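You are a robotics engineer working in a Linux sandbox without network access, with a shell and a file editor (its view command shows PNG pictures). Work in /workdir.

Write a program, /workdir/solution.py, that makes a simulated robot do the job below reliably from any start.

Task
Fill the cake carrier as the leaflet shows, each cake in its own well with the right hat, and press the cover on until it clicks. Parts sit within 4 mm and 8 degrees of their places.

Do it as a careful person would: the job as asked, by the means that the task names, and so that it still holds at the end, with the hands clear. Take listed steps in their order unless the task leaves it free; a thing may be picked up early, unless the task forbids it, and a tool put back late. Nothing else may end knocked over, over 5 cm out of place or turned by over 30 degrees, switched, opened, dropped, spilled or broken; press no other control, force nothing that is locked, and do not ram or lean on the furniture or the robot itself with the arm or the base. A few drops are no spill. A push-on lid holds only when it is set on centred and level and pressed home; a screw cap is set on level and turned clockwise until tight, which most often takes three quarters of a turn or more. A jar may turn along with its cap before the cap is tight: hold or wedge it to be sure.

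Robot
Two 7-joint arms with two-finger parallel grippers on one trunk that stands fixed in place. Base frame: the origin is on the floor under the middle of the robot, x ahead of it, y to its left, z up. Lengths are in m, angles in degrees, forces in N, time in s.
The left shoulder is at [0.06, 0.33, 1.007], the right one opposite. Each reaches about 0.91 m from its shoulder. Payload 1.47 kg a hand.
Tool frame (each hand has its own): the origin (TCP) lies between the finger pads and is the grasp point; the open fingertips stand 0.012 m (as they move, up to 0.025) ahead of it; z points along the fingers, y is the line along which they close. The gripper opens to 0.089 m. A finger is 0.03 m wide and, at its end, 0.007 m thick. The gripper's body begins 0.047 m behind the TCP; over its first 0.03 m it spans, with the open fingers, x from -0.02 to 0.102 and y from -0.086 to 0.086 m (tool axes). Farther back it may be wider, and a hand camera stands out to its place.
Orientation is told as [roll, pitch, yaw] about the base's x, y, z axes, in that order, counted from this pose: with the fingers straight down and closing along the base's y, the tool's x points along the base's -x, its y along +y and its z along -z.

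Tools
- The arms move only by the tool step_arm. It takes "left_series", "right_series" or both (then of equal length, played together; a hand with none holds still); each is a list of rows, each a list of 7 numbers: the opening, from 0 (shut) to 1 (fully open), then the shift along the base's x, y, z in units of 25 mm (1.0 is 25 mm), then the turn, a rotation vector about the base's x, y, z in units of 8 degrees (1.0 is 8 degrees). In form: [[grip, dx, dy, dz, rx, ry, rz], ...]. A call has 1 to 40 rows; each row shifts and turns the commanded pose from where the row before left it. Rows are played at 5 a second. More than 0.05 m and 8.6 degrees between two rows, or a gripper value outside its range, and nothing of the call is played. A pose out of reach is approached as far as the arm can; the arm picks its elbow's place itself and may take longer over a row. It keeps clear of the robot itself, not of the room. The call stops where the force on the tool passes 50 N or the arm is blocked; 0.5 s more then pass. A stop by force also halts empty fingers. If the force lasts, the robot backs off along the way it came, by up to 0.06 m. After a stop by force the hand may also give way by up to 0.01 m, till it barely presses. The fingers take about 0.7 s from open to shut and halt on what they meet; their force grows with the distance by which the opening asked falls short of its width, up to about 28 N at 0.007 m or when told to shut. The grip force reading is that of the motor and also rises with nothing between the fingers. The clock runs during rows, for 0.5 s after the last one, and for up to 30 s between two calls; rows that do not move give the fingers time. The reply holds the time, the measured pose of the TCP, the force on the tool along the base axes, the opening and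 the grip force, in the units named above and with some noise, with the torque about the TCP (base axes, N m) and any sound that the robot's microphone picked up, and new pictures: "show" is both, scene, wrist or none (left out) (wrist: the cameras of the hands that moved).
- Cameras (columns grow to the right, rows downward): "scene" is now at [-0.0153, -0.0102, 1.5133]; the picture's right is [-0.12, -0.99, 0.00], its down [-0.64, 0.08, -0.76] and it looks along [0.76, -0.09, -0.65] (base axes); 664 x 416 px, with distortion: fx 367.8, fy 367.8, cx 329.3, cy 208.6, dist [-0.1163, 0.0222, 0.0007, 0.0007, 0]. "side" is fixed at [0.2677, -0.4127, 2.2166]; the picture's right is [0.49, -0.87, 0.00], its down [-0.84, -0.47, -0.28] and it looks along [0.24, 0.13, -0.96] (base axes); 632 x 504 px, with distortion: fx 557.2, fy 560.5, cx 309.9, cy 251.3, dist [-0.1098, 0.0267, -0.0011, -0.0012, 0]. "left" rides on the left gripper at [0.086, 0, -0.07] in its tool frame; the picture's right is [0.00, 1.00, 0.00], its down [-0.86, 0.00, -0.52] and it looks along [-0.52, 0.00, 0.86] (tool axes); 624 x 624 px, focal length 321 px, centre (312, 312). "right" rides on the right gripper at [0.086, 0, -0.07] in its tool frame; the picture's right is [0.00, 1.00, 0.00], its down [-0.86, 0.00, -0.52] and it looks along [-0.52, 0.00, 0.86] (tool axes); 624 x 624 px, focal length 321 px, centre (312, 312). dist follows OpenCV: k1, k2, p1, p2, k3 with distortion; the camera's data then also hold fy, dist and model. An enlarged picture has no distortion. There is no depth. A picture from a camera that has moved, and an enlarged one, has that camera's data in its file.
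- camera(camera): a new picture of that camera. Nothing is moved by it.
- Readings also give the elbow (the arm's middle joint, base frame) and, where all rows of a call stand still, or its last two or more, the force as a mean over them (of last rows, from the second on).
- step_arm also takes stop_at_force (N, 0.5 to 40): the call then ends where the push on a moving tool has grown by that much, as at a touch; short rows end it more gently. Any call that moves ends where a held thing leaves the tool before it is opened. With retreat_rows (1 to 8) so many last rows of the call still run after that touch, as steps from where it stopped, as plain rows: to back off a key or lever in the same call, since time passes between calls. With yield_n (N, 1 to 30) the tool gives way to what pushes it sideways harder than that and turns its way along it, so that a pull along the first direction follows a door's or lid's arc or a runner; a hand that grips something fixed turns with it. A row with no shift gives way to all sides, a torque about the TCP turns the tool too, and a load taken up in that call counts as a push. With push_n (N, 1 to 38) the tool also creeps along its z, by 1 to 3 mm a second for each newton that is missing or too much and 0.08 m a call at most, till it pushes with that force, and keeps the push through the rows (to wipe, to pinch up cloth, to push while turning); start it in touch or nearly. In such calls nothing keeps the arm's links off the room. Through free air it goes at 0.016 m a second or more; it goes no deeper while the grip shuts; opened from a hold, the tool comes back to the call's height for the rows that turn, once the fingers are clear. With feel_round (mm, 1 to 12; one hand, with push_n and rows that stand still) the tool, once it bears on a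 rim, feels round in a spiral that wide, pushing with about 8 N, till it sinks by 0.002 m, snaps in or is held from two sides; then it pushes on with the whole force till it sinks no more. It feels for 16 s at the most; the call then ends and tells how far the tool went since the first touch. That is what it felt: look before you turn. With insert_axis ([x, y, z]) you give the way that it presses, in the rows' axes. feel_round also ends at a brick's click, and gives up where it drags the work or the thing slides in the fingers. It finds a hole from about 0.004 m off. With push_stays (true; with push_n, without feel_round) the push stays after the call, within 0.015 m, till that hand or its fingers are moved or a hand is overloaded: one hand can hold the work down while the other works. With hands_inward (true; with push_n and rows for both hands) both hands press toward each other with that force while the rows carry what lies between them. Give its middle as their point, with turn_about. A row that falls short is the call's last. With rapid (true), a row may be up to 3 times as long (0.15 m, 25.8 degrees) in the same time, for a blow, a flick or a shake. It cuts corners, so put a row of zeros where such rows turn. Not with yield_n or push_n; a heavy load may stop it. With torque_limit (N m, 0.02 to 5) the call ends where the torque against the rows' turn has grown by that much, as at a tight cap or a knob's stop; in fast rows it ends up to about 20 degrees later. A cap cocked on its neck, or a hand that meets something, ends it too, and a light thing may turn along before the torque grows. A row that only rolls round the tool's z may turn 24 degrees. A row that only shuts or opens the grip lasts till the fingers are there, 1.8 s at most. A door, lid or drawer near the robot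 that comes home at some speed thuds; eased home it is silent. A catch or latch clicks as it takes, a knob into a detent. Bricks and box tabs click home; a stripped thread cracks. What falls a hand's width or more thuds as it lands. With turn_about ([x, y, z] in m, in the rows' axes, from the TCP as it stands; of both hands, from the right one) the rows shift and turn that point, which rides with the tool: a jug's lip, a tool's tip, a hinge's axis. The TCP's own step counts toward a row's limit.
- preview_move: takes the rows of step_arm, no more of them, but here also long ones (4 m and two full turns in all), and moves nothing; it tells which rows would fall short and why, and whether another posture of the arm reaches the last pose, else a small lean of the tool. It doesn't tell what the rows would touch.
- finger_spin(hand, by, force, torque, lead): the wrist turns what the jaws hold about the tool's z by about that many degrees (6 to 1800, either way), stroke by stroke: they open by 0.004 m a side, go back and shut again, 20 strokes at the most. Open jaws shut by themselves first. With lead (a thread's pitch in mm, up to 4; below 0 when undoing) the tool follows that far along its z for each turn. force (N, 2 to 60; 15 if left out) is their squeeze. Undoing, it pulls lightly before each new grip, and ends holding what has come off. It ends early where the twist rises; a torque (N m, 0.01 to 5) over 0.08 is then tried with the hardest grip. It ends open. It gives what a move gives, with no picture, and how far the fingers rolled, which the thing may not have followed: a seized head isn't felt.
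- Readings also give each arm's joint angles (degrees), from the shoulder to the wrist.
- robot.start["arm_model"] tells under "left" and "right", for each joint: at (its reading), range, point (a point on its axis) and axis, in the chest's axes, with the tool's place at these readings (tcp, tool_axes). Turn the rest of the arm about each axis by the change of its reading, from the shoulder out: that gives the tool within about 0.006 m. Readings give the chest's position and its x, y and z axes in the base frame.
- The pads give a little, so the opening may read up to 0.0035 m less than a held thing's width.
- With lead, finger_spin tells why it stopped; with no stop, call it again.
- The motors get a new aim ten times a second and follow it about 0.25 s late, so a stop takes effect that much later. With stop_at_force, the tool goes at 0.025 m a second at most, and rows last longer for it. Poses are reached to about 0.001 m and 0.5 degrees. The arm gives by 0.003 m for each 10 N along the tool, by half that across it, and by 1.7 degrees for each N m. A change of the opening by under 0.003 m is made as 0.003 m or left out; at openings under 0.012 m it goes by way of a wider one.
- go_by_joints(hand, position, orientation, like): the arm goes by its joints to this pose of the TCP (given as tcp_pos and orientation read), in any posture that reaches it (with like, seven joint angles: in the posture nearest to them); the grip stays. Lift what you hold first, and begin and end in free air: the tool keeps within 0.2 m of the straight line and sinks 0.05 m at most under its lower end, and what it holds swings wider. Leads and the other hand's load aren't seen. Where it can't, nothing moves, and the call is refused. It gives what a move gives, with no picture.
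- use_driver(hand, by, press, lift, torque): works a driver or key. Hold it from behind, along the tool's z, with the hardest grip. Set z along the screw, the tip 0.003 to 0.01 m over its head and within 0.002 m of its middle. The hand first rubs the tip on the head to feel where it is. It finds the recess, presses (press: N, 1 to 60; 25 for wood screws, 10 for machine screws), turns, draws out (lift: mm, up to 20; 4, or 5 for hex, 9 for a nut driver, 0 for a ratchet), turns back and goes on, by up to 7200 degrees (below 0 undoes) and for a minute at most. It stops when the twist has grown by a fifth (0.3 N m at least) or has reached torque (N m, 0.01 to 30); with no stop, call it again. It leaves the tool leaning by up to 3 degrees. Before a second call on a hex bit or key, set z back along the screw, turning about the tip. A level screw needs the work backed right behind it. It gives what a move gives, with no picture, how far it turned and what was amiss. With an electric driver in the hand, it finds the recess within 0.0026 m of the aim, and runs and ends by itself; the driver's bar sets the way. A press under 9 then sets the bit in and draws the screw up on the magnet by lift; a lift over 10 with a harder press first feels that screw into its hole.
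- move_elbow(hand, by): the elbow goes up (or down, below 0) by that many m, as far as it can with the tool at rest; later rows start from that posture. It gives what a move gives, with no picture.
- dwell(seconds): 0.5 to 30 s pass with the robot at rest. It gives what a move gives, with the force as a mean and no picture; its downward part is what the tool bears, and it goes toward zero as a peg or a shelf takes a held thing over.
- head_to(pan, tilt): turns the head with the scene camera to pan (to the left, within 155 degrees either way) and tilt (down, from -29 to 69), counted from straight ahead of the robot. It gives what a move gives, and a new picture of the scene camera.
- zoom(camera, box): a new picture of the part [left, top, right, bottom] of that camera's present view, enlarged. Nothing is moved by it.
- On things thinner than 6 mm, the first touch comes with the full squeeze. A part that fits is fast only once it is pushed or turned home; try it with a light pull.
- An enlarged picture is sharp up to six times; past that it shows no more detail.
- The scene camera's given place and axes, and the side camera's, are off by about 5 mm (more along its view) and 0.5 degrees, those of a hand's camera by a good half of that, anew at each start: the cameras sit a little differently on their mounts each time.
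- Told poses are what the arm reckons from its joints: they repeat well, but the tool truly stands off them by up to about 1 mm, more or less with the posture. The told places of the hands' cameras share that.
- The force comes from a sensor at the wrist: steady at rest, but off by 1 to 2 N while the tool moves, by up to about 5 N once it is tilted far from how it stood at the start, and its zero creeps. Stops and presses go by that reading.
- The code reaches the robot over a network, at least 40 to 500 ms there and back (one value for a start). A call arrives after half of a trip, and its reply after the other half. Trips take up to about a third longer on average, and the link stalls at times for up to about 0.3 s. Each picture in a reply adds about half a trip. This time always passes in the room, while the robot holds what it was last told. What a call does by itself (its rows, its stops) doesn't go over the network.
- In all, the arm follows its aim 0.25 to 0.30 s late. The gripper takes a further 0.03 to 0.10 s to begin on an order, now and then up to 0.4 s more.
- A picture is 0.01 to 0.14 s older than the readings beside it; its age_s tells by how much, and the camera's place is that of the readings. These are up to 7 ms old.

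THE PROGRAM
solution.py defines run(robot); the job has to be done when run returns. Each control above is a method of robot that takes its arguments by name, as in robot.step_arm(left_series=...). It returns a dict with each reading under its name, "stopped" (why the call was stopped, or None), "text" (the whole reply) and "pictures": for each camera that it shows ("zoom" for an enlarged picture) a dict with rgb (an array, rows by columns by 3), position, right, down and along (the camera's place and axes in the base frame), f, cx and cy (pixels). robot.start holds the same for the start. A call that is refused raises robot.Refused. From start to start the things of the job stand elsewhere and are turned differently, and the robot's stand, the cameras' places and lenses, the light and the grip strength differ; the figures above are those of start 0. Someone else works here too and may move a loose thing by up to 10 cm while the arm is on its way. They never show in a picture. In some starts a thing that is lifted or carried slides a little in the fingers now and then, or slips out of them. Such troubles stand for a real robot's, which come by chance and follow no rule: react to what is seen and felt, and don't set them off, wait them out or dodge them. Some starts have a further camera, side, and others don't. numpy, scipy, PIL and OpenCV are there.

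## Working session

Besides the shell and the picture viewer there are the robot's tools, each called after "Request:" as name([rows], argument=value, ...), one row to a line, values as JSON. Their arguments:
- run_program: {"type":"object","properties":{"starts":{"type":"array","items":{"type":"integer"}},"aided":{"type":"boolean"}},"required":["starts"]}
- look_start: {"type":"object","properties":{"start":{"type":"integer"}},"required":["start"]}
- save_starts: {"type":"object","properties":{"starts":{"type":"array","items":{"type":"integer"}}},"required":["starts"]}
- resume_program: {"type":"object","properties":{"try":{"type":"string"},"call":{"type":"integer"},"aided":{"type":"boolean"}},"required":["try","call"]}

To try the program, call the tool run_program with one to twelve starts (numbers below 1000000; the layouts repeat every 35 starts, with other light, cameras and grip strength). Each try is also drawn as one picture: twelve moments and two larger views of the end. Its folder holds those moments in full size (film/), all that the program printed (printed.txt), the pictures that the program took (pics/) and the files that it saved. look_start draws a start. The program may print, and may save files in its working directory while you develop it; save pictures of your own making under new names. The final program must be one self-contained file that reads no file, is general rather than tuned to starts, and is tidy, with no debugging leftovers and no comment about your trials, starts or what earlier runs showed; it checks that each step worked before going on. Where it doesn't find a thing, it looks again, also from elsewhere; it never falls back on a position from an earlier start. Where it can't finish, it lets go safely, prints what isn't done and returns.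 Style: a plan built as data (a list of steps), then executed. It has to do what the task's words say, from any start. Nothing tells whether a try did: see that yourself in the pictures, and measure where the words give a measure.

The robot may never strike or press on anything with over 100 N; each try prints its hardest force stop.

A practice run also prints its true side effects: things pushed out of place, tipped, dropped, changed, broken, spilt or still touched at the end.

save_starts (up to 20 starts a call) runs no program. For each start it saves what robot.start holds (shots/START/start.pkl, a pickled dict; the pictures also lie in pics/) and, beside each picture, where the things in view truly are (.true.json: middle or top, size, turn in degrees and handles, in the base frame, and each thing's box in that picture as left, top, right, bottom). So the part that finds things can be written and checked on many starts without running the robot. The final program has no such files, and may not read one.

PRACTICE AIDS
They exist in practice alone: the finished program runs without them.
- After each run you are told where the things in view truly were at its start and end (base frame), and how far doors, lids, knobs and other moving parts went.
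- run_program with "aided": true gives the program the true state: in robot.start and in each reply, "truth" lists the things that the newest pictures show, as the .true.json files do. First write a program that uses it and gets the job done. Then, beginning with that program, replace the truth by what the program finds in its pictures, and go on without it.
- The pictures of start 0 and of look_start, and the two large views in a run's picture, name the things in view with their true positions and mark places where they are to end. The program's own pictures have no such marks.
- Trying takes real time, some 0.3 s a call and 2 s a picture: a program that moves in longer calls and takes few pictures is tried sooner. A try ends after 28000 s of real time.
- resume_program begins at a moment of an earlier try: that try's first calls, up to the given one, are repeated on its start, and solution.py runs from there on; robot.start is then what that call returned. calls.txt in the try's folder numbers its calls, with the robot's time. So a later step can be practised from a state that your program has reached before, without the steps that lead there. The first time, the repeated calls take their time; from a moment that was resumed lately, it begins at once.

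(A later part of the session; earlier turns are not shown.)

Request:
run_program(starts=[5,6,8,11,12,13,14,15,16,17,18,19], aided=true)

```text
start 5: the program ran to its end; ended at 1026 s after 512 calls; force stops 0; side effects: none; picture: runs/024_start5/film.png
truly, at the start (base frame, m): teal carrier base middle [0.726, -0.09, 0.751], turned -91.0 degrees; white six well insert middle [0.815, 0.236, 0.761], turned 87.0 degrees; lemon bite cake middle [0.679, 0.207, 0.767], turned -94.0 degrees; blue hat pick middle [0.538, -0.141, 0.751], turned 15.0 degrees; red velvet bite cake middle [0.596, 0.362, 0.765], turned -124.0 degrees; green hat pick middle [0.508, -0.414, 0.751], turned -142.0 degrees; chocolate bite cake middle [0.686, 0.295, 0.767], turned -94.0 degrees; pink hat pick middle [0.608, -0.015, 0.751], turned -37.0 degrees; chocolate bite cake middle [0.656, 0.12, 0.767], turned -8.0 degrees; pink hat pick middle [0.496, -0.525, 0.751], turned 57.0 degrees; red velvet bite cake middle [0.59, 0.126, 0.767], turned -94.0 degrees; green hat pick middle [0.642, -0.601, 0.751], turned -171.0 degrees; lemon bite cake middle [0.556, 0.223, 0.766], turned -138.0 degrees; blue hat pick middle [0.602, -0.153, 0.75], turned -137.0 degrees; clear carrier cover middle [0.838, -0.448, 0.811], turned 57.0 degrees; pick block middle [0.564, -0.387, 0.752], turned -94.0 degrees
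truly, at the end (base frame, m): teal carrier base middle [0.726, -0.09, 0.751], turned -91.0 degrees; white six well insert middle [0.726, -0.09, 0.765], turned 89.0 degrees; lemon bite cake middle [0.687, -0.012, 0.767], turned -62.0 degrees; blue hat pick middle [0.763, -0.167, 0.806], turned -55.0 degrees; red velvet bite cake middle [0.687, -0.089, 0.767], turned -138.0 degrees; green hat pick middle [0.687, -0.088, 0.806], turned -47.0 degrees; chocolate bite cake middle [0.768, -0.015, 0.767], turned -142.0 degrees; pink hat pick middle [0.684, -0.166, 0.806], turned -95.0 degrees; chocolate bite cake middle [0.684, -0.166, 0.767], turned -68.0 degrees; pink hat pick middle [0.768, -0.016, 0.806], turned 94.0 degrees; red velvet bite cake middle [0.765, -0.091, 0.767], turned -110.0 degrees; green hat pick middle [0.765, -0.091, 0.806], turned 6.0 degrees; lemon bite cake middle [0.763, -0.167, 0.767], turned -145.0 degrees; blue hat pick middle [0.687, -0.012, 0.806], turned -87.0 degrees; clear carrier cover middle [0.726, -0.09, 0.815], turned 89.0 degrees; pick block middle [0.564, -0.387, 0.752], turned -94.0 degrees
[147 289s] the grip on the chocolate cake missed
[512 1026s] The carrier is filled and its cover has clicked home.
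calls 512 sim 1026s real 1263s cpu 51s

start 6: the program ran to its end; ended at 927 s after 504 calls; force stops 0; side effects: pc hat4 on the floor; picture: runs/024_start6/film.png
truly, at the start (base frame, m): teal carrier base middle [0.625, -0.177, 0.751], turned -95.0 degrees; white six well insert middle [0.737, 0.141, 0.761], turned -93.0 degrees; lemon bite cake middle [0.604, 0.128, 0.767], turned -95.0 degrees; blue hat pick middle [0.509, -0.379, 0.78], turned -171.0 degrees; red velvet bite cake middle [0.504, 0.212, 0.767], turned -120.0 degrees; green hat pick middle [0.445, -0.615, 0.757], turned 158.0 degrees; chocolate bite cake middle [0.611, 0.215, 0.767], turned -95.0 degrees; pink hat pick middle [0.639, -0.701, 0.75], turned 155.0 degrees; chocolate bite cake middle [0.596, 0.04, 0.767], turned -95.0 degrees; pink hat pick middle [0.717, -0.277, 0.758], turned 107.0 degrees; red velvet bite cake middle [0.487, -0.035, 0.763], turned 102.0 degrees; green hat pick middle [0.418, -0.421, 0.751], turned -44.0 degrees; lemon bite cake middle [0.522, 0.135, 0.767], turned -95.0 degrees; blue hat pick middle [0.786, -0.38, 0.751], turned 60.0 degrees; clear carrier cover middle [0.647, -0.471, 0.811], turned -97.0 degrees; pick block middle [0.491, -0.451, 0.752], turned -101.0 degrees
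truly, at the end (base frame, m): teal carrier base middle [0.626, -0.177, 0.751], turned -95.0 degrees; white six well insert middle [0.626, -0.177, 0.765], turned -95.0 degrees; lemon bite cake middle [0.66, -0.256, 0.767], turned 166.0 degrees; blue hat pick middle [0.518, -0.36, 0.782], turned 141.0 degrees; red velvet bite cake middle [0.588, -0.175, 0.767], turned -89.0 degrees; green hat pick middle [0.668, -0.181, 0.806], turned 48.0 degrees; chocolate bite cake middle [0.673, -0.105, 0.767], turned -133.0 degrees; pink hat pick middle [0.673, -0.105, 0.806], turned -45.0 degrees; chocolate bite cake middle [0.581, -0.25, 0.767], turned -159.0 degrees; pink hat pick middle [0.829, -0.49, 0.75], turned 32.0 degrees; red velvet bite cake middle [0.667, -0.181, 0.767], turned 55.0 degrees; green hat pick middle [0.274, -0.409, 0.011], turned -49.0 degrees; lemon bite cake middle [0.593, -0.098, 0.767], turned -65.0 degrees; blue hat pick middle [0.789, -0.381, 0.75], turned 59.0 degrees; clear carrier cover middle [0.654, -0.473, 0.811], turned -99.0 degrees; small baking sheet middle [0.563, 0.131, 0.742], turned -95.0 degrees
[197 372s] the red velvet cake slipped out of the fingers
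[372 696s] the blue hat slipped out of the fingers
[418 782s] the right arm stopped: stopped (right hand): the held thing left the tool; the commanded pose is now the measured one
[461 857s] no green hat is to be seen
[502 925s] no green hat is to be seen
[503 927s] Not in place: blue hat, blue hat, green hat, pink hat, cover
calls 503 sim 927s real 1111s cpu 68s

start 8: the program ran to its end; ended at 1163 s after 605 calls; force stops 0; side effects: none; picture: runs/024_start8/film.png
truly, at the start (base frame, m): teal carrier base middle [0.599, -0.162, 0.751], turned 157.0 degrees; white six well insert middle [0.735, 0.137, 0.761], turned -87.0 degrees; lemon bite cake middle [0.579, 0.175, 0.767], turned -92.0 degrees; blue hat pick middle [0.634, -0.391, 0.751], turned 94.0 degrees; red velvet bite cake middle [0.526, 0.363, 0.763], turned -70.0 degrees; green hat pick middle [0.58, -0.546, 0.751], turned -55.0 degrees; chocolate bite cake middle [0.63, 0.323, 0.765], turned -6.0 degrees; pink hat pick middle [0.452, -0.377, 0.75], turned -136.0 degrees; chocolate bite cake middle [0.576, 0.087, 0.767], turned -92.0 degrees; pink hat pick middle [0.581, -0.352, 0.751], turned 112.0 degrees; red velvet bite cake middle [0.494, 0.09, 0.767], turned -92.0 degrees; green hat pick middle [0.413, -0.398, 0.75], turned 117.0 degrees; lemon bite cake middle [0.483, 0.191, 0.767], turned -12.0 degrees; blue hat pick middle [0.545, -0.288, 0.75], turned 28.0 degrees; clear carrier cover middle [0.852, -0.465, 0.811], turned 7.0 degrees; pick block middle [0.484, -0.445, 0.752], turned -93.0 degrees
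truly, at the end (base frame, m): teal carrier base middle [0.601, -0.161, 0.751], turned 157.0 degrees; white six well insert middle [0.602, -0.161, 0.765], turned 157.0 degrees; lemon bite cake middle [0.688, -0.154, 0.767], turned -143.0 degrees; blue hat pick middle [0.516, -0.169, 0.806], turned -52.0 degrees; red velvet bite cake middle [0.617, -0.125, 0.767], turned -177.0 degrees; green hat pick middle [0.616, -0.125, 0.806], turned -28.0 degrees; chocolate bite cake middle [0.548, -0.096, 0.767], turned -24.0 degrees; pink hat pick middle [0.548, -0.096, 0.806], turned -162.0 degrees; chocolate bite cake middle [0.657, -0.228, 0.767], turned -105.0 degrees; pink hat pick middle [0.658, -0.228, 0.806], turned -71.0 degrees; red velvet bite cake middle [0.587, -0.197, 0.767], turned -103.0 degrees; green hat pick middle [0.587, -0.197, 0.806], turned 154.0 degrees; lemon bite cake middle [0.516, -0.17, 0.767], turned -51.0 degrees; blue hat pick middle [0.688, -0.154, 0.806], turned -98.0 degrees; clear carrier cover middle [0.601, -0.161, 0.815], turned -23.0 degrees; pick block middle [0.485, -0.445, 0.752], turned -93.0 degrees
[351 664s] the right arm refused a move: it found no way there; nothing moved
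[421 804s] the grip on the pink hat missed
[456 876s] the grip on the pink hat missed
[599 1163s] The carrier is filled and its cover has clicked home.
calls 599 sim 1163s real 1384s cpu 82s

start 11: the program ran to its end; ended at 939 s after 512 calls; force stops 0; side effects: none; picture: runs/024_start11/film.png
truly, at the start (base frame, m): teal carrier base middle [0.715, -0.021, 0.751], turned -15.0 degrees; white six well insert middle [0.83, 0.293, 0.761], turned -89.0 degrees; lemon bite cake middle [0.622, 0.287, 0.767], turned -86.0 degrees; blue hat pick middle [0.527, -0.131, 0.751], turned -176.0 degrees; red velvet bite cake middle [0.527, 0.429, 0.765], turned -164.0 degrees; green hat pick middle [0.513, -0.344, 0.75], turned 154.0 degrees; chocolate bite cake middle [0.634, 0.377, 0.767], turned -19.0 degrees; pink hat pick middle [0.697, -0.185, 0.751], turned -83.0 degrees; chocolate bite cake middle [0.628, 0.2, 0.767], turned -86.0 degrees; pink hat pick middle [0.62, -0.586, 0.75], turned 179.0 degrees; red velvet bite cake middle [0.547, 0.193, 0.767], turned -86.0 degrees; green hat pick middle [0.552, 0.002, 0.75], turned -122.0 degrees; lemon bite cake middle [0.54, 0.281, 0.767], turned -86.0 degrees; blue hat pick middle [0.539, -0.359, 0.76], turned -105.0 degrees; clear carrier cover middle [0.769, -0.419, 0.811], turned -102.0 degrees; pick block middle [0.58, -0.323, 0.752], turned -90.0 degrees
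truly, at the end (base frame, m): teal carrier base middle [0.717, -0.018, 0.751], turned -15.0 degrees; white six well insert middle [0.717, -0.018, 0.765], turned 165.0 degrees; lemon bite cake middle [0.801, 0.001, 0.767], turned -133.0 degrees; blue hat pick middle [0.8, 0.001, 0.806], turned -133.0 degrees; red velvet bite cake middle [0.727, 0.02, 0.767], turned 77.0 degrees; green hat pick middle [0.706, -0.057, 0.806], turned -137.0 degrees; chocolate bite cake middle [0.654, 0.041, 0.767], turned -15.0 degrees; pink hat pick middle [0.654, 0.041, 0.806], turned -65.0 degrees; chocolate bite cake middle [0.78, -0.077, 0.767], turned -109.0 degrees; pink hat pick middle [0.78, -0.077, 0.806], turned -54.0 degrees; red velvet bite cake middle [0.706, -0.056, 0.767], turned -66.0 degrees; green hat pick middle [0.727, 0.02, 0.806], turned -46.0 degrees; lemon bite cake middle [0.633, -0.037, 0.767], turned -129.0 degrees; blue hat pick middle [0.633, -0.038, 0.806], turned -79.0 degrees; clear carrier cover middle [0.717, -0.018, 0.815], turned 165.0 degrees; pick block middle [0.58, -0.323, 0.752], turned -90.0 degrees
[511 939s] The carrier is filled and its cover has clicked home.
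calls 511 sim 939s real 1193s cpu 41s

start 12: the program ran to its end; ended at 244 s after 145 calls; force stops 0; side effects: none; picture: runs/024_start12/film.png
truly, at the start (base frame, m): teal carrier base middle [0.689, 0.001, 0.751], turned -83.0 degrees; white six well insert middle [0.762, 0.345, 0.761], turned -91.0 degrees; lemon bite cake middle [0.6, 0.287, 0.767], turned -83.0 degrees; blue hat pick middle [0.524, 0.085, 0.751], turned -2.0 degrees; red velvet bite cake middle [0.484, 0.355, 0.767], turned -11.0 degrees; green hat pick middle [0.519, -0.173, 0.75], turned -169.0 degrees; chocolate bite cake middle [0.601, 0.418, 0.767], turned 16.0 degrees; pink hat pick middle [0.571, -0.129, 0.751], turned -101.0 degrees; chocolate bite cake middle [0.631, 0.183, 0.767], turned -107.0 degrees; pink hat pick middle [0.496, -0.008, 0.75], turned 63.0 degrees; red velvet bite cake middle [0.508, 0.181, 0.767], turned -15.0 degrees; green hat pick middle [0.885, 0.083, 0.75], turned -69.0 degrees; lemon bite cake middle [0.475, 0.261, 0.765], turned -5.0 degrees; blue hat pick middle [0.829, -0.128, 0.75], turned 119.0 degrees; clear carrier cover middle [0.822, -0.358, 0.811], turned 116.0 degrees; small baking sheet middle [0.559, 0.282, 0.742], turned -83.0 degrees
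truly, at the end (base frame, m): teal carrier base middle [0.689, 0.0, 0.751], turned -83.0 degrees; white six well insert middle [0.742, 0.106, 0.777], turned -88.0 degrees; lemon bite cake middle [0.6, 0.287, 0.767], turned -83.0 degrees; blue hat pick middle [0.524, 0.085, 0.751], turned -2.0 degrees; red velvet bite cake middle [0.484, 0.355, 0.767], turned -11.0 degrees; green hat pick middle [0.519, -0.173, 0.75], turned -169.0 degrees; chocolate bite cake middle [0.601, 0.418, 0.767], turned 16.0 degrees; pink hat pick middle [0.571, -0.129, 0.751], turned -101.0 degrees; chocolate bite cake middle [0.617, 0.181, 0.767], turned -110.0 degrees; pink hat pick middle [0.496, -0.008, 0.75], turned 63.0 degrees; red velvet bite cake middle [0.508, 0.181, 0.767], turned -15.0 degrees; green hat pick middle [0.885, 0.083, 0.75], turned -69.0 degrees; lemon bite cake middle [0.475, 0.261, 0.765], turned -5.0 degrees; blue hat pick middle [0.829, -0.128, 0.75], turned 119.0 degrees; clear carrier cover middle [0.914, -0.345, 0.811], turned 116.0 degrees; pick block middle [0.616, -0.31, 0.752], turned -83.0 degrees
[48 89s] the left arm stopped: stopped (left hand): the held thing left the tool; the commanded pose is now the measured one
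[91 158s] the insert is not where it was
[105 176s] no insert is to be seen
[142 239s] the insert is not where it was
[145 244s] Not in place: insert, lemon cake, red velvet cake, chocolate cake, chocolate cake, red velvet cake, lemon cake, pink hat, green hat, blue hat, blue hat, green hat, pink hat, cover
calls 145 sim 244s real 291s cpu 38s

start 13: the program ran to its end; ended at 974 s after 526 calls; force stops 0; side effects: none; picture: runs/024_start13/film.png
truly, at the start (base frame, m): teal carrier base middle [0.61, -0.169, 0.751], turned -99.0 degrees; white six well insert middle [0.699, 0.091, 0.761], turned -93.0 degrees; lemon bite cake middle [0.57, 0.116, 0.767], turned -75.0 degrees; blue hat pick middle [0.402, -0.426, 0.76], turned -100.0 degrees; red velvet bite cake middle [0.458, 0.264, 0.767], turned 154.0 degrees; green hat pick middle [0.406, -0.203, 0.75], turned 11.0 degrees; chocolate bite cake middle [0.56, 0.219, 0.767], turned -95.0 degrees; pink hat pick middle [0.659, -0.638, 0.751], turned -100.0 degrees; chocolate bite cake middle [0.543, 0.044, 0.767], turned -95.0 degrees; pink hat pick middle [0.502, -0.387, 0.751], turned -7.0 degrees; red velvet bite cake middle [0.424, 0.002, 0.766], turned 105.0 degrees; green hat pick middle [0.536, -0.655, 0.751], turned 15.0 degrees; lemon bite cake middle [0.47, 0.139, 0.767], turned -95.0 degrees; blue hat pick middle [0.408, -0.355, 0.759], turned -108.0 degrees; clear carrier cover middle [0.612, -0.477, 0.811], turned -96.0 degrees; small baking sheet middle [0.511, 0.135, 0.742], turned -95.0 degrees
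truly, at the end (base frame, m): teal carrier base middle [0.612, -0.168, 0.751], turned -99.0 degrees; white six well insert middle [0.613, -0.168, 0.765], turned -99.0 degrees; lemon bite cake middle [0.641, -0.25, 0.767], turned -170.0 degrees; blue hat pick middle [0.586, -0.086, 0.806], turned -56.0 degrees; red velvet bite cake middle [0.573, -0.161, 0.767], turned 148.0 degrees; green hat pick middle [0.652, -0.174, 0.806], turned -94.0 degrees; chocolate bite cake middle [0.665, -0.1, 0.767], turned -141.0 degrees; pink hat pick middle [0.665, -0.1, 0.806], turned -57.0 degrees; chocolate bite cake middle [0.562, -0.237, 0.767], turned -161.0 degrees; pink hat pick middle [0.562, -0.236, 0.806], turned -31.0 degrees; red velvet bite cake middle [0.652, -0.174, 0.767], turned 50.0 degrees; green hat pick middle [0.573, -0.161, 0.806], turned -50.0 degrees; lemon bite cake middle [0.585, -0.086, 0.767], turned -64.0 degrees; blue hat pick middle [0.642, -0.25, 0.806], turned -106.0 degrees; clear carrier cover middle [0.612, -0.168, 0.815], turned 81.0 degrees; pick block middle [0.441, -0.456, 0.752], turned -95.0 degrees
[102 192s] the grip on the red velvet cake missed
[524 974s] The carrier is filled and its cover has clicked home.
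calls 524 sim 974s real 1202s cpu 50s

start 14: the program ran to its end; ended at 787 s after 467 calls; force stops 0; side effects: none; picture: runs/024_start14/film.png
truly, at the start (base frame, m): teal carrier base middle [0.7, -0.044, 0.751], turned -86.0 degrees; white six well insert middle [0.794, 0.303, 0.761], turned -88.0 degrees; lemon bite cake middle [0.655, 0.261, 0.767], turned -89.0 degrees; blue hat pick middle [0.742, -0.463, 0.75], turned -171.0 degrees; red velvet bite cake middle [0.542, 0.364, 0.767], turned 121.0 degrees; green hat pick middle [0.752, -0.566, 0.75], turned 49.0 degrees; chocolate bite cake middle [0.653, 0.349, 0.767], turned -89.0 degrees; pink hat pick middle [0.556, -0.303, 0.75], turned -129.0 degrees; chocolate bite cake middle [0.666, 0.176, 0.767], turned 112.0 degrees; pink hat pick middle [0.643, -0.556, 0.75], turned -170.0 degrees; red velvet bite cake middle [0.583, 0.138, 0.767], turned 13.0 degrees; green hat pick middle [0.585, -0.107, 0.75], turned -30.0 degrees; lemon bite cake middle [0.573, 0.26, 0.767], turned -89.0 degrees; blue hat pick middle [0.584, -0.178, 0.751], turned -33.0 degrees; clear carrier cover middle [0.89, -0.378, 0.811], turned -37.0 degrees; small baking sheet middle [0.614, 0.26, 0.742], turned -89.0 degrees
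truly, at the end (base frame, m): teal carrier base middle [0.704, -0.044, 0.751], turned -86.0 degrees; white six well insert middle [0.704, -0.044, 0.765], turned -86.0 degrees; lemon bite cake middle [0.75, -0.117, 0.767], turned -116.0 degrees; blue hat pick middle [0.75, -0.117, 0.806], turned 4.0 degrees; red velvet bite cake middle [0.663, -0.047, 0.767], turned 126.0 degrees; green hat pick middle [0.745, -0.042, 0.806], turned 14.0 degrees; chocolate bite cake middle [0.739, 0.034, 0.767], turned -138.0 degrees; pink hat pick middle [0.67, -0.123, 0.806], turned -170.0 degrees; chocolate bite cake middle [0.67, -0.123, 0.767], turned 93.0 degrees; pink hat pick middle [0.74, 0.033, 0.806], turned -77.0 degrees; red velvet bite cake middle [0.745, -0.042, 0.767], turned -21.0 degrees; green hat pick middle [0.664, -0.047, 0.806], turned -46.0 degrees; lemon bite cake middle [0.66, 0.028, 0.767], turned -50.0 degrees; blue hat pick middle [0.661, 0.028, 0.806], turned -9.0 degrees; clear carrier cover middle [0.704, -0.044, 0.815], turned 94.0 degrees; pick block middle [0.631, -0.338, 0.752], turned -86.0 degrees
[465 787s] The carrier is filled and its cover has clicked home.
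calls 465 sim 787s real 999s cpu 37s

start 15: the program ran to its end; ended at 957 s after 529 calls; force stops 0; side effects: none; picture: runs/024_start15/film.png
truly, at the start (base frame, m): teal carrier base middle [0.652, -0.135, 0.751], turned -91.0 degrees; white six well insert middle [0.772, 0.172, 0.761], turned -88.0 degrees; lemon bite cake middle [0.629, 0.164, 0.767], turned -91.0 degrees; blue hat pick middle [0.755, -0.185, 0.757], turned 105.0 degrees; red velvet bite cake middle [0.529, 0.265, 0.767], turned 152.0 degrees; green hat pick middle [0.493, -0.542, 0.751], turned 2.0 degrees; chocolate bite cake middle [0.614, 0.254, 0.767], turned 0.0 degrees; pink hat pick middle [0.705, -0.311, 0.751], turned 81.0 degrees; chocolate bite cake middle [0.627, 0.076, 0.767], turned -91.0 degrees; pink hat pick middle [0.464, -0.477, 0.75], turned 6.0 degrees; red velvet bite cake middle [0.528, 0.064, 0.767], turned 48.0 degrees; green hat pick middle [0.618, -0.641, 0.751], turned -49.0 degrees; lemon bite cake middle [0.521, 0.162, 0.767], turned -179.0 degrees; blue hat pick middle [0.515, -0.096, 0.75], turned -18.0 degrees; clear carrier cover middle [0.774, -0.529, 0.811], turned -37.0 degrees; small baking sheet middle [0.588, 0.165, 0.742], turned -91.0 degrees
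truly, at the end (base frame, m): teal carrier base middle [0.655, -0.134, 0.751], turned -90.0 degrees; white six well insert middle [0.656, -0.135, 0.765], turned -90.0 degrees; lemon bite cake middle [0.696, -0.211, 0.767], turned -114.0 degrees; blue hat pick middle [0.616, -0.059, 0.806], turned -75.0 degrees; red velvet bite cake middle [0.615, -0.135, 0.767], turned 162.0 degrees; green hat pick middle [0.615, -0.135, 0.806], turned -50.0 degrees; chocolate bite cake middle [0.695, -0.059, 0.767], turned -42.0 degrees; pink hat pick middle [0.616, -0.211, 0.806], turned -62.0 degrees; chocolate bite cake middle [0.616, -0.211, 0.767], turned -157.0 degrees; pink hat pick middle [0.695, -0.059, 0.806], turned -84.0 degrees; red velvet bite cake middle [0.696, -0.136, 0.767], turned 8.0 degrees; green hat pick middle [0.696, -0.137, 0.806], turned -56.0 degrees; lemon bite cake middle [0.616, -0.059, 0.767], turned -148.0 degrees; blue hat pick middle [0.696, -0.212, 0.806], turned -86.0 degrees; clear carrier cover middle [0.655, -0.134, 0.815], turned 90.0 degrees; pick block middle [0.55, -0.443, 0.752], turned -92.0 degrees
[525 956s] The carrier is filled and its cover has clicked home.
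calls 525 sim 956s real 1224s cpu 42s

start 16: the program ran to its end; ended at 919 s after 510 calls; force stops 0; side effects: none; picture: runs/024_start16/film.png
truly, at the start (base frame, m): teal carrier base middle [0.629, -0.12, 0.751], turned 2.0 degrees; white six well insert middle [0.726, 0.159, 0.761], turned -92.0 degrees; lemon bite cake middle [0.578, 0.191, 0.767], turned -101.0 degrees; blue hat pick middle [0.389, -0.367, 0.75], turned -57.0 degrees; red velvet bite cake middle [0.504, 0.409, 0.763], turned -146.0 degrees; green hat pick middle [0.595, -0.334, 0.75], turned -33.0 degrees; chocolate bite cake middle [0.73, 0.387, 0.763], turned -33.0 degrees; pink hat pick middle [0.379, -0.513, 0.751], turned -160.0 degrees; chocolate bite cake middle [0.545, 0.092, 0.767], turned -99.0 degrees; pink hat pick middle [0.586, -0.24, 0.75], turned -61.0 degrees; red velvet bite cake middle [0.455, 0.125, 0.767], turned 88.0 degrees; green hat pick middle [0.431, -0.054, 0.75], turned 150.0 degrees; lemon bite cake middle [0.477, 0.191, 0.767], turned -99.0 degrees; blue hat pick middle [0.466, -0.182, 0.75], turned 155.0 degrees; clear carrier cover middle [0.735, -0.456, 0.811], turned 98.0 degrees; small baking sheet middle [0.518, 0.185, 0.742], turned -99.0 degrees
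truly, at the end (base frame, m): teal carrier base middle [0.632, -0.118, 0.751], turned 2.0 degrees; white six well insert middle [0.632, -0.118, 0.765], turned -178.0 degrees; lemon bite cake middle [0.707, -0.074, 0.767], turned -133.0 degrees; blue hat pick middle [0.706, -0.074, 0.806], turned -20.0 degrees; red velvet bite cake middle [0.631, -0.079, 0.767], turned 114.0 degrees; green hat pick middle [0.634, -0.157, 0.806], turned -73.0 degrees; chocolate bite cake middle [0.71, -0.155, 0.767], turned -83.0 degrees; pink hat pick middle [0.71, -0.155, 0.806], turned -51.0 degrees; chocolate bite cake middle [0.555, -0.081, 0.767], turned -123.0 degrees; pink hat pick middle [0.556, -0.08, 0.806], turned -158.0 degrees; red velvet bite cake middle [0.633, -0.157, 0.767], turned 125.0 degrees; green hat pick middle [0.632, -0.079, 0.806], turned -117.0 degrees; lemon bite cake middle [0.558, -0.161, 0.767], turned -116.0 degrees; blue hat pick middle [0.558, -0.161, 0.806], turned 1.0 degrees; clear carrier cover middle [0.632, -0.118, 0.815], turned -178.0 degrees; pick block middle [0.456, -0.395, 0.752], turned -96.0 degrees
[73 130s] the chocolate cake is not where it was
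[509 919s] The carrier is filled and its cover has clicked home.
calls 509 sim 919s real 1147s cpu 52s

start 17: the program ran to its end; ended at 759 s after 469 calls; force stops 0; side effects: none; picture: runs/024_start17/film.png
truly, at the start (base frame, m): teal carrier base middle [0.717, -0.179, 0.751], turned 92.0 degrees; white six well insert middle [0.796, 0.117, 0.761], turned -91.0 degrees; lemon bite cake middle [0.648, 0.153, 0.767], turned -93.0 degrees; blue hat pick middle [0.49, -0.36, 0.751], turned 112.0 degrees; red velvet bite cake middle [0.554, 0.267, 0.767], turned -95.0 degrees; green hat pick middle [0.555, -0.298, 0.751], turned 152.0 degrees; chocolate bite cake middle [0.635, 0.259, 0.767], turned -122.0 degrees; pink hat pick middle [0.615, -0.588, 0.78], turned 163.0 degrees; chocolate bite cake middle [0.659, 0.037, 0.767], turned 142.0 degrees; pink hat pick middle [0.521, -0.638, 0.751], turned -125.0 degrees; red velvet bite cake middle [0.55, 0.038, 0.767], turned 23.0 degrees; green hat pick middle [0.561, -0.248, 0.75], turned 38.0 degrees; lemon bite cake middle [0.53, 0.155, 0.766], turned 68.0 degrees; blue hat pick middle [0.599, -0.446, 0.78], turned 1.0 degrees; clear carrier cover middle [0.843, -0.502, 0.811], turned 161.0 degrees; small baking sheet middle [0.607, 0.155, 0.742], turned -93.0 degrees
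truly, at the end (base frame, m): teal carrier base middle [0.717, -0.179, 0.751], turned 92.0 degrees; white six well insert middle [0.717, -0.179, 0.765], turned -88.0 degrees; lemon bite cake middle [0.76, -0.254, 0.767], turned 162.0 degrees; blue hat pick middle [0.76, -0.254, 0.806], turned -71.0 degrees; red velvet bite cake middle [0.678, -0.181, 0.767], turned -110.0 degrees; green hat pick middle [0.756, -0.179, 0.806], turned -42.0 degrees; chocolate bite cake middle [0.754, -0.103, 0.767], turned -164.0 degrees; pink hat pick middle [0.679, -0.255, 0.836], turned -136.0 degrees; chocolate bite cake middle [0.679, -0.257, 0.767], turned 86.0 degrees; pink hat pick middle [0.754, -0.104, 0.806], turned -144.0 degrees; red velvet bite cake middle [0.756, -0.179, 0.767], turned -15.0 degrees; green hat pick middle [0.678, -0.181, 0.806], turned 30.0 degrees; lemon bite cake middle [0.675, -0.105, 0.767], turned 51.0 degrees; blue hat pick middle [0.675, -0.105, 0.806], turned 37.0 degrees; clear carrier cover middle [0.843, -0.502, 0.811], turned 161.0 degrees; small baking sheet middle [0.607, 0.155, 0.742], turned -93.0 degrees
[390 631s] the pink hat slipped out of the fingers
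[421 682s] the right arm stopped: stopped (right hand): the held thing left the tool; the commanded pose is now the measured one
[452 734s] the right arm stopped: stopped (right hand): the held thing left the tool; the commanded pose is now the measured one
[467 757s] no base is to be seen
[468 759s] Not in place: pink hat, cover
calls 468 sim 759s real 975s cpu 40s

start 18: the program ran to its end; ended at 1106 s after 546 calls; force stops 0; side effects: none; picture: runs/024_start18/film.png
truly, at the start (base frame, m): teal carrier base middle [0.529, 0.039, 0.751], turned -84.0 degrees; white six well insert middle [0.553, 0.309, 0.761], turned 87.0 degrees; lemon bite cake middle [0.404, 0.35, 0.767], turned -87.0 degrees; blue hat pick middle [0.518, -0.452, 0.75], turned -173.0 degrees; red velvet bite cake middle [0.307, 0.472, 0.767], turned 122.0 degrees; green hat pick middle [0.495, -0.254, 0.752], turned -63.0 degrees; chocolate bite cake middle [0.4, 0.482, 0.767], turned 86.0 degrees; pink hat pick middle [0.497, -0.219, 0.75], turned -128.0 degrees; chocolate bite cake middle [0.408, 0.262, 0.767], turned -87.0 degrees; pink hat pick middle [0.312, 0.059, 0.751], turned 60.0 degrees; red velvet bite cake middle [0.308, 0.195, 0.765], turned -113.0 degrees; green hat pick middle [0.339, -0.421, 0.758], turned -10.0 degrees; lemon bite cake middle [0.322, 0.346, 0.767], turned -87.0 degrees; blue hat pick middle [0.408, -0.147, 0.751], turned 86.0 degrees; clear carrier cover middle [0.649, -0.239, 0.811], turned -9.0 degrees; small baking sheet middle [0.363, 0.348, 0.742], turned -87.0 degrees
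truly, at the end (base frame, m): teal carrier base middle [0.53, 0.04, 0.751], turned -84.0 degrees; white six well insert middle [0.531, 0.04, 0.765], turned 96.0 degrees; lemon bite cake middle [0.58, -0.032, 0.767], turned -118.0 degrees; blue hat pick middle [0.483, 0.111, 0.806], turned -52.0 degrees; red velvet bite cake middle [0.492, 0.035, 0.767], turned -139.0 degrees; green hat pick middle [0.493, 0.035, 0.806], turned 20.0 degrees; chocolate bite cake middle [0.499, -0.04, 0.767], turned 33.0 degrees; pink hat pick middle [0.5, -0.04, 0.806], turned -100.0 degrees; chocolate bite cake middle [0.563, 0.12, 0.767], turned -120.0 degrees; pink hat pick middle [0.564, 0.12, 0.806], turned -48.0 degrees; red velvet bite cake middle [0.572, 0.044, 0.767], turned 176.0 degrees; green hat pick middle [0.572, 0.044, 0.806], turned -46.0 degrees; lemon bite cake middle [0.483, 0.111, 0.767], turned -131.0 degrees; blue hat pick middle [0.581, -0.032, 0.806], turned -76.0 degrees; clear carrier cover middle [0.53, 0.04, 0.815], turned 96.0 degrees; small baking sheet middle [0.363, 0.348, 0.742], turned -87.0 degrees
[172 344s] the red velvet cake slipped out of the fingers
[544 1106s] The carrier is filled and its cover has clicked home.
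calls 544 sim 1106s real 1359s cpu 49s

start 19: the program ran to its end; ended at 884 s after 521 calls; force stops 0; side effects: none; picture: runs/024_start19/film.png
truly, at the start (base frame, m): teal carrier base middle [0.688, -0.081, 0.751], turned -87.0 degrees; white six well insert middle [0.789, 0.203, 0.761], turned -89.0 degrees; lemon bite cake middle [0.614, 0.246, 0.767], turned -83.0 degrees; blue hat pick middle [0.497, -0.396, 0.75], turned 84.0 degrees; red velvet bite cake middle [0.523, 0.323, 0.767], turned -83.0 degrees; green hat pick middle [0.869, -0.161, 0.751], turned -77.0 degrees; chocolate bite cake middle [0.604, 0.333, 0.767], turned -83.0 degrees; pink hat pick middle [0.521, -0.305, 0.758], turned 115.0 degrees; chocolate bite cake middle [0.615, 0.165, 0.767], turned 43.0 degrees; pink hat pick middle [0.571, -0.594, 0.75], turned -103.0 degrees; red velvet bite cake middle [0.507, 0.011, 0.763], turned 10.0 degrees; green hat pick middle [0.521, -0.025, 0.751], turned -40.0 degrees; lemon bite cake middle [0.533, 0.236, 0.767], turned -83.0 degrees; blue hat pick middle [0.511, -0.089, 0.75], turned 38.0 degrees; clear carrier cover middle [0.712, -0.423, 0.811], turned -81.0 degrees; small baking sheet middle [0.574, 0.241, 0.742], turned -83.0 degrees
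truly, at the end (base frame, m): teal carrier base middle [0.688, -0.079, 0.751], turned -87.0 degrees; white six well insert middle [0.688, -0.079, 0.765], turned -87.0 degrees; lemon bite cake middle [0.732, -0.153, 0.767], turned -119.0 degrees; blue hat pick middle [0.644, -0.005, 0.806], turned -44.0 degrees; red velvet bite cake middle [0.647, -0.081, 0.767], turned -87.0 degrees; green hat pick middle [0.647, -0.081, 0.806], turned -46.0 degrees; chocolate bite cake middle [0.724, -0.001, 0.767], turned -134.0 degrees; pink hat pick middle [0.724, -0.001, 0.806], turned 132.0 degrees; chocolate bite cake middle [0.651, -0.156, 0.767], turned -31.0 degrees; pink hat pick middle [0.651, -0.157, 0.806], turned -89.0 degrees; red velvet bite cake middle [0.728, -0.077, 0.767], turned -67.0 degrees; green hat pick middle [0.728, -0.077, 0.806], turned -119.0 degrees; lemon bite cake middle [0.644, -0.005, 0.767], turned -55.0 degrees; blue hat pick middle [0.731, -0.153, 0.806], turned -81.0 degrees; clear carrier cover middle [0.688, -0.079, 0.815], turned 93.0 degrees; small baking sheet middle [0.574, 0.241, 0.742], turned -83.0 degrees
[349 594s] the green hat slipped out of the fingers
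[438 742s] the pink hat does not go into its place
[520 884s] The carrier is filled and its cover has clicked home.
calls 520 sim 884s real 1128s cpu 50s
```

```bash
cd /workdir && ls && wc -l src/*.py && cat build.sh && cat ed.py && ls runs | tail -15
```

```text
F.pkl
a.py
b.py
build.sh
dd.py
devlib.py
devtail.py
dl.py
dv.py
ed.py
exp.py
exp_hat.py
kin.py
mont.py
pics
refine.py
runs
shots
sim.sh
solution.py
src
start0
stats.py
t4.py
t5.py
t_find.py
t_plan.py
t_sim.py
t_start.py
t_table.py
tab.py
tables.pkl
   97 src/a_geom.py
  209 src/b_view.py
  246 src/c_things.py
  336 src/d_arm.py
  232 src/e_room.py
  476 src/f_job.py
 1596 total
#!/bin/sh
# build.sh [final]
cd /workdir
python - "$1" <<'P'
import glob,sys
s='\n\n'.join(open(f).read().strip('\n')+'\n' for f in sorted(glob.glob('src/*.py')))
if sys.argv[1]!='final': s+=open('devtail.py').read()
compile(s,'solution.py','exec'); open('solution.py','w').write(s)
P
wc -l solution.py
def sub(f,a,b):
    import glob
    f=glob.glob(f'/workdir/src/{f}_*.py')[0] if len(f)==1 else f
    s=open(f).read(); assert s.count(a)==1,(f,a,s.count(a)); open(f,'w').write(s.replace(a,b))
021_start9
022_start0
023_start8
024_start11
024_start12
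024_start13
024_start14
024_start15
024_start16
024_start17
024_start18
024_start19
024_start5
024_start6
024_start8
```

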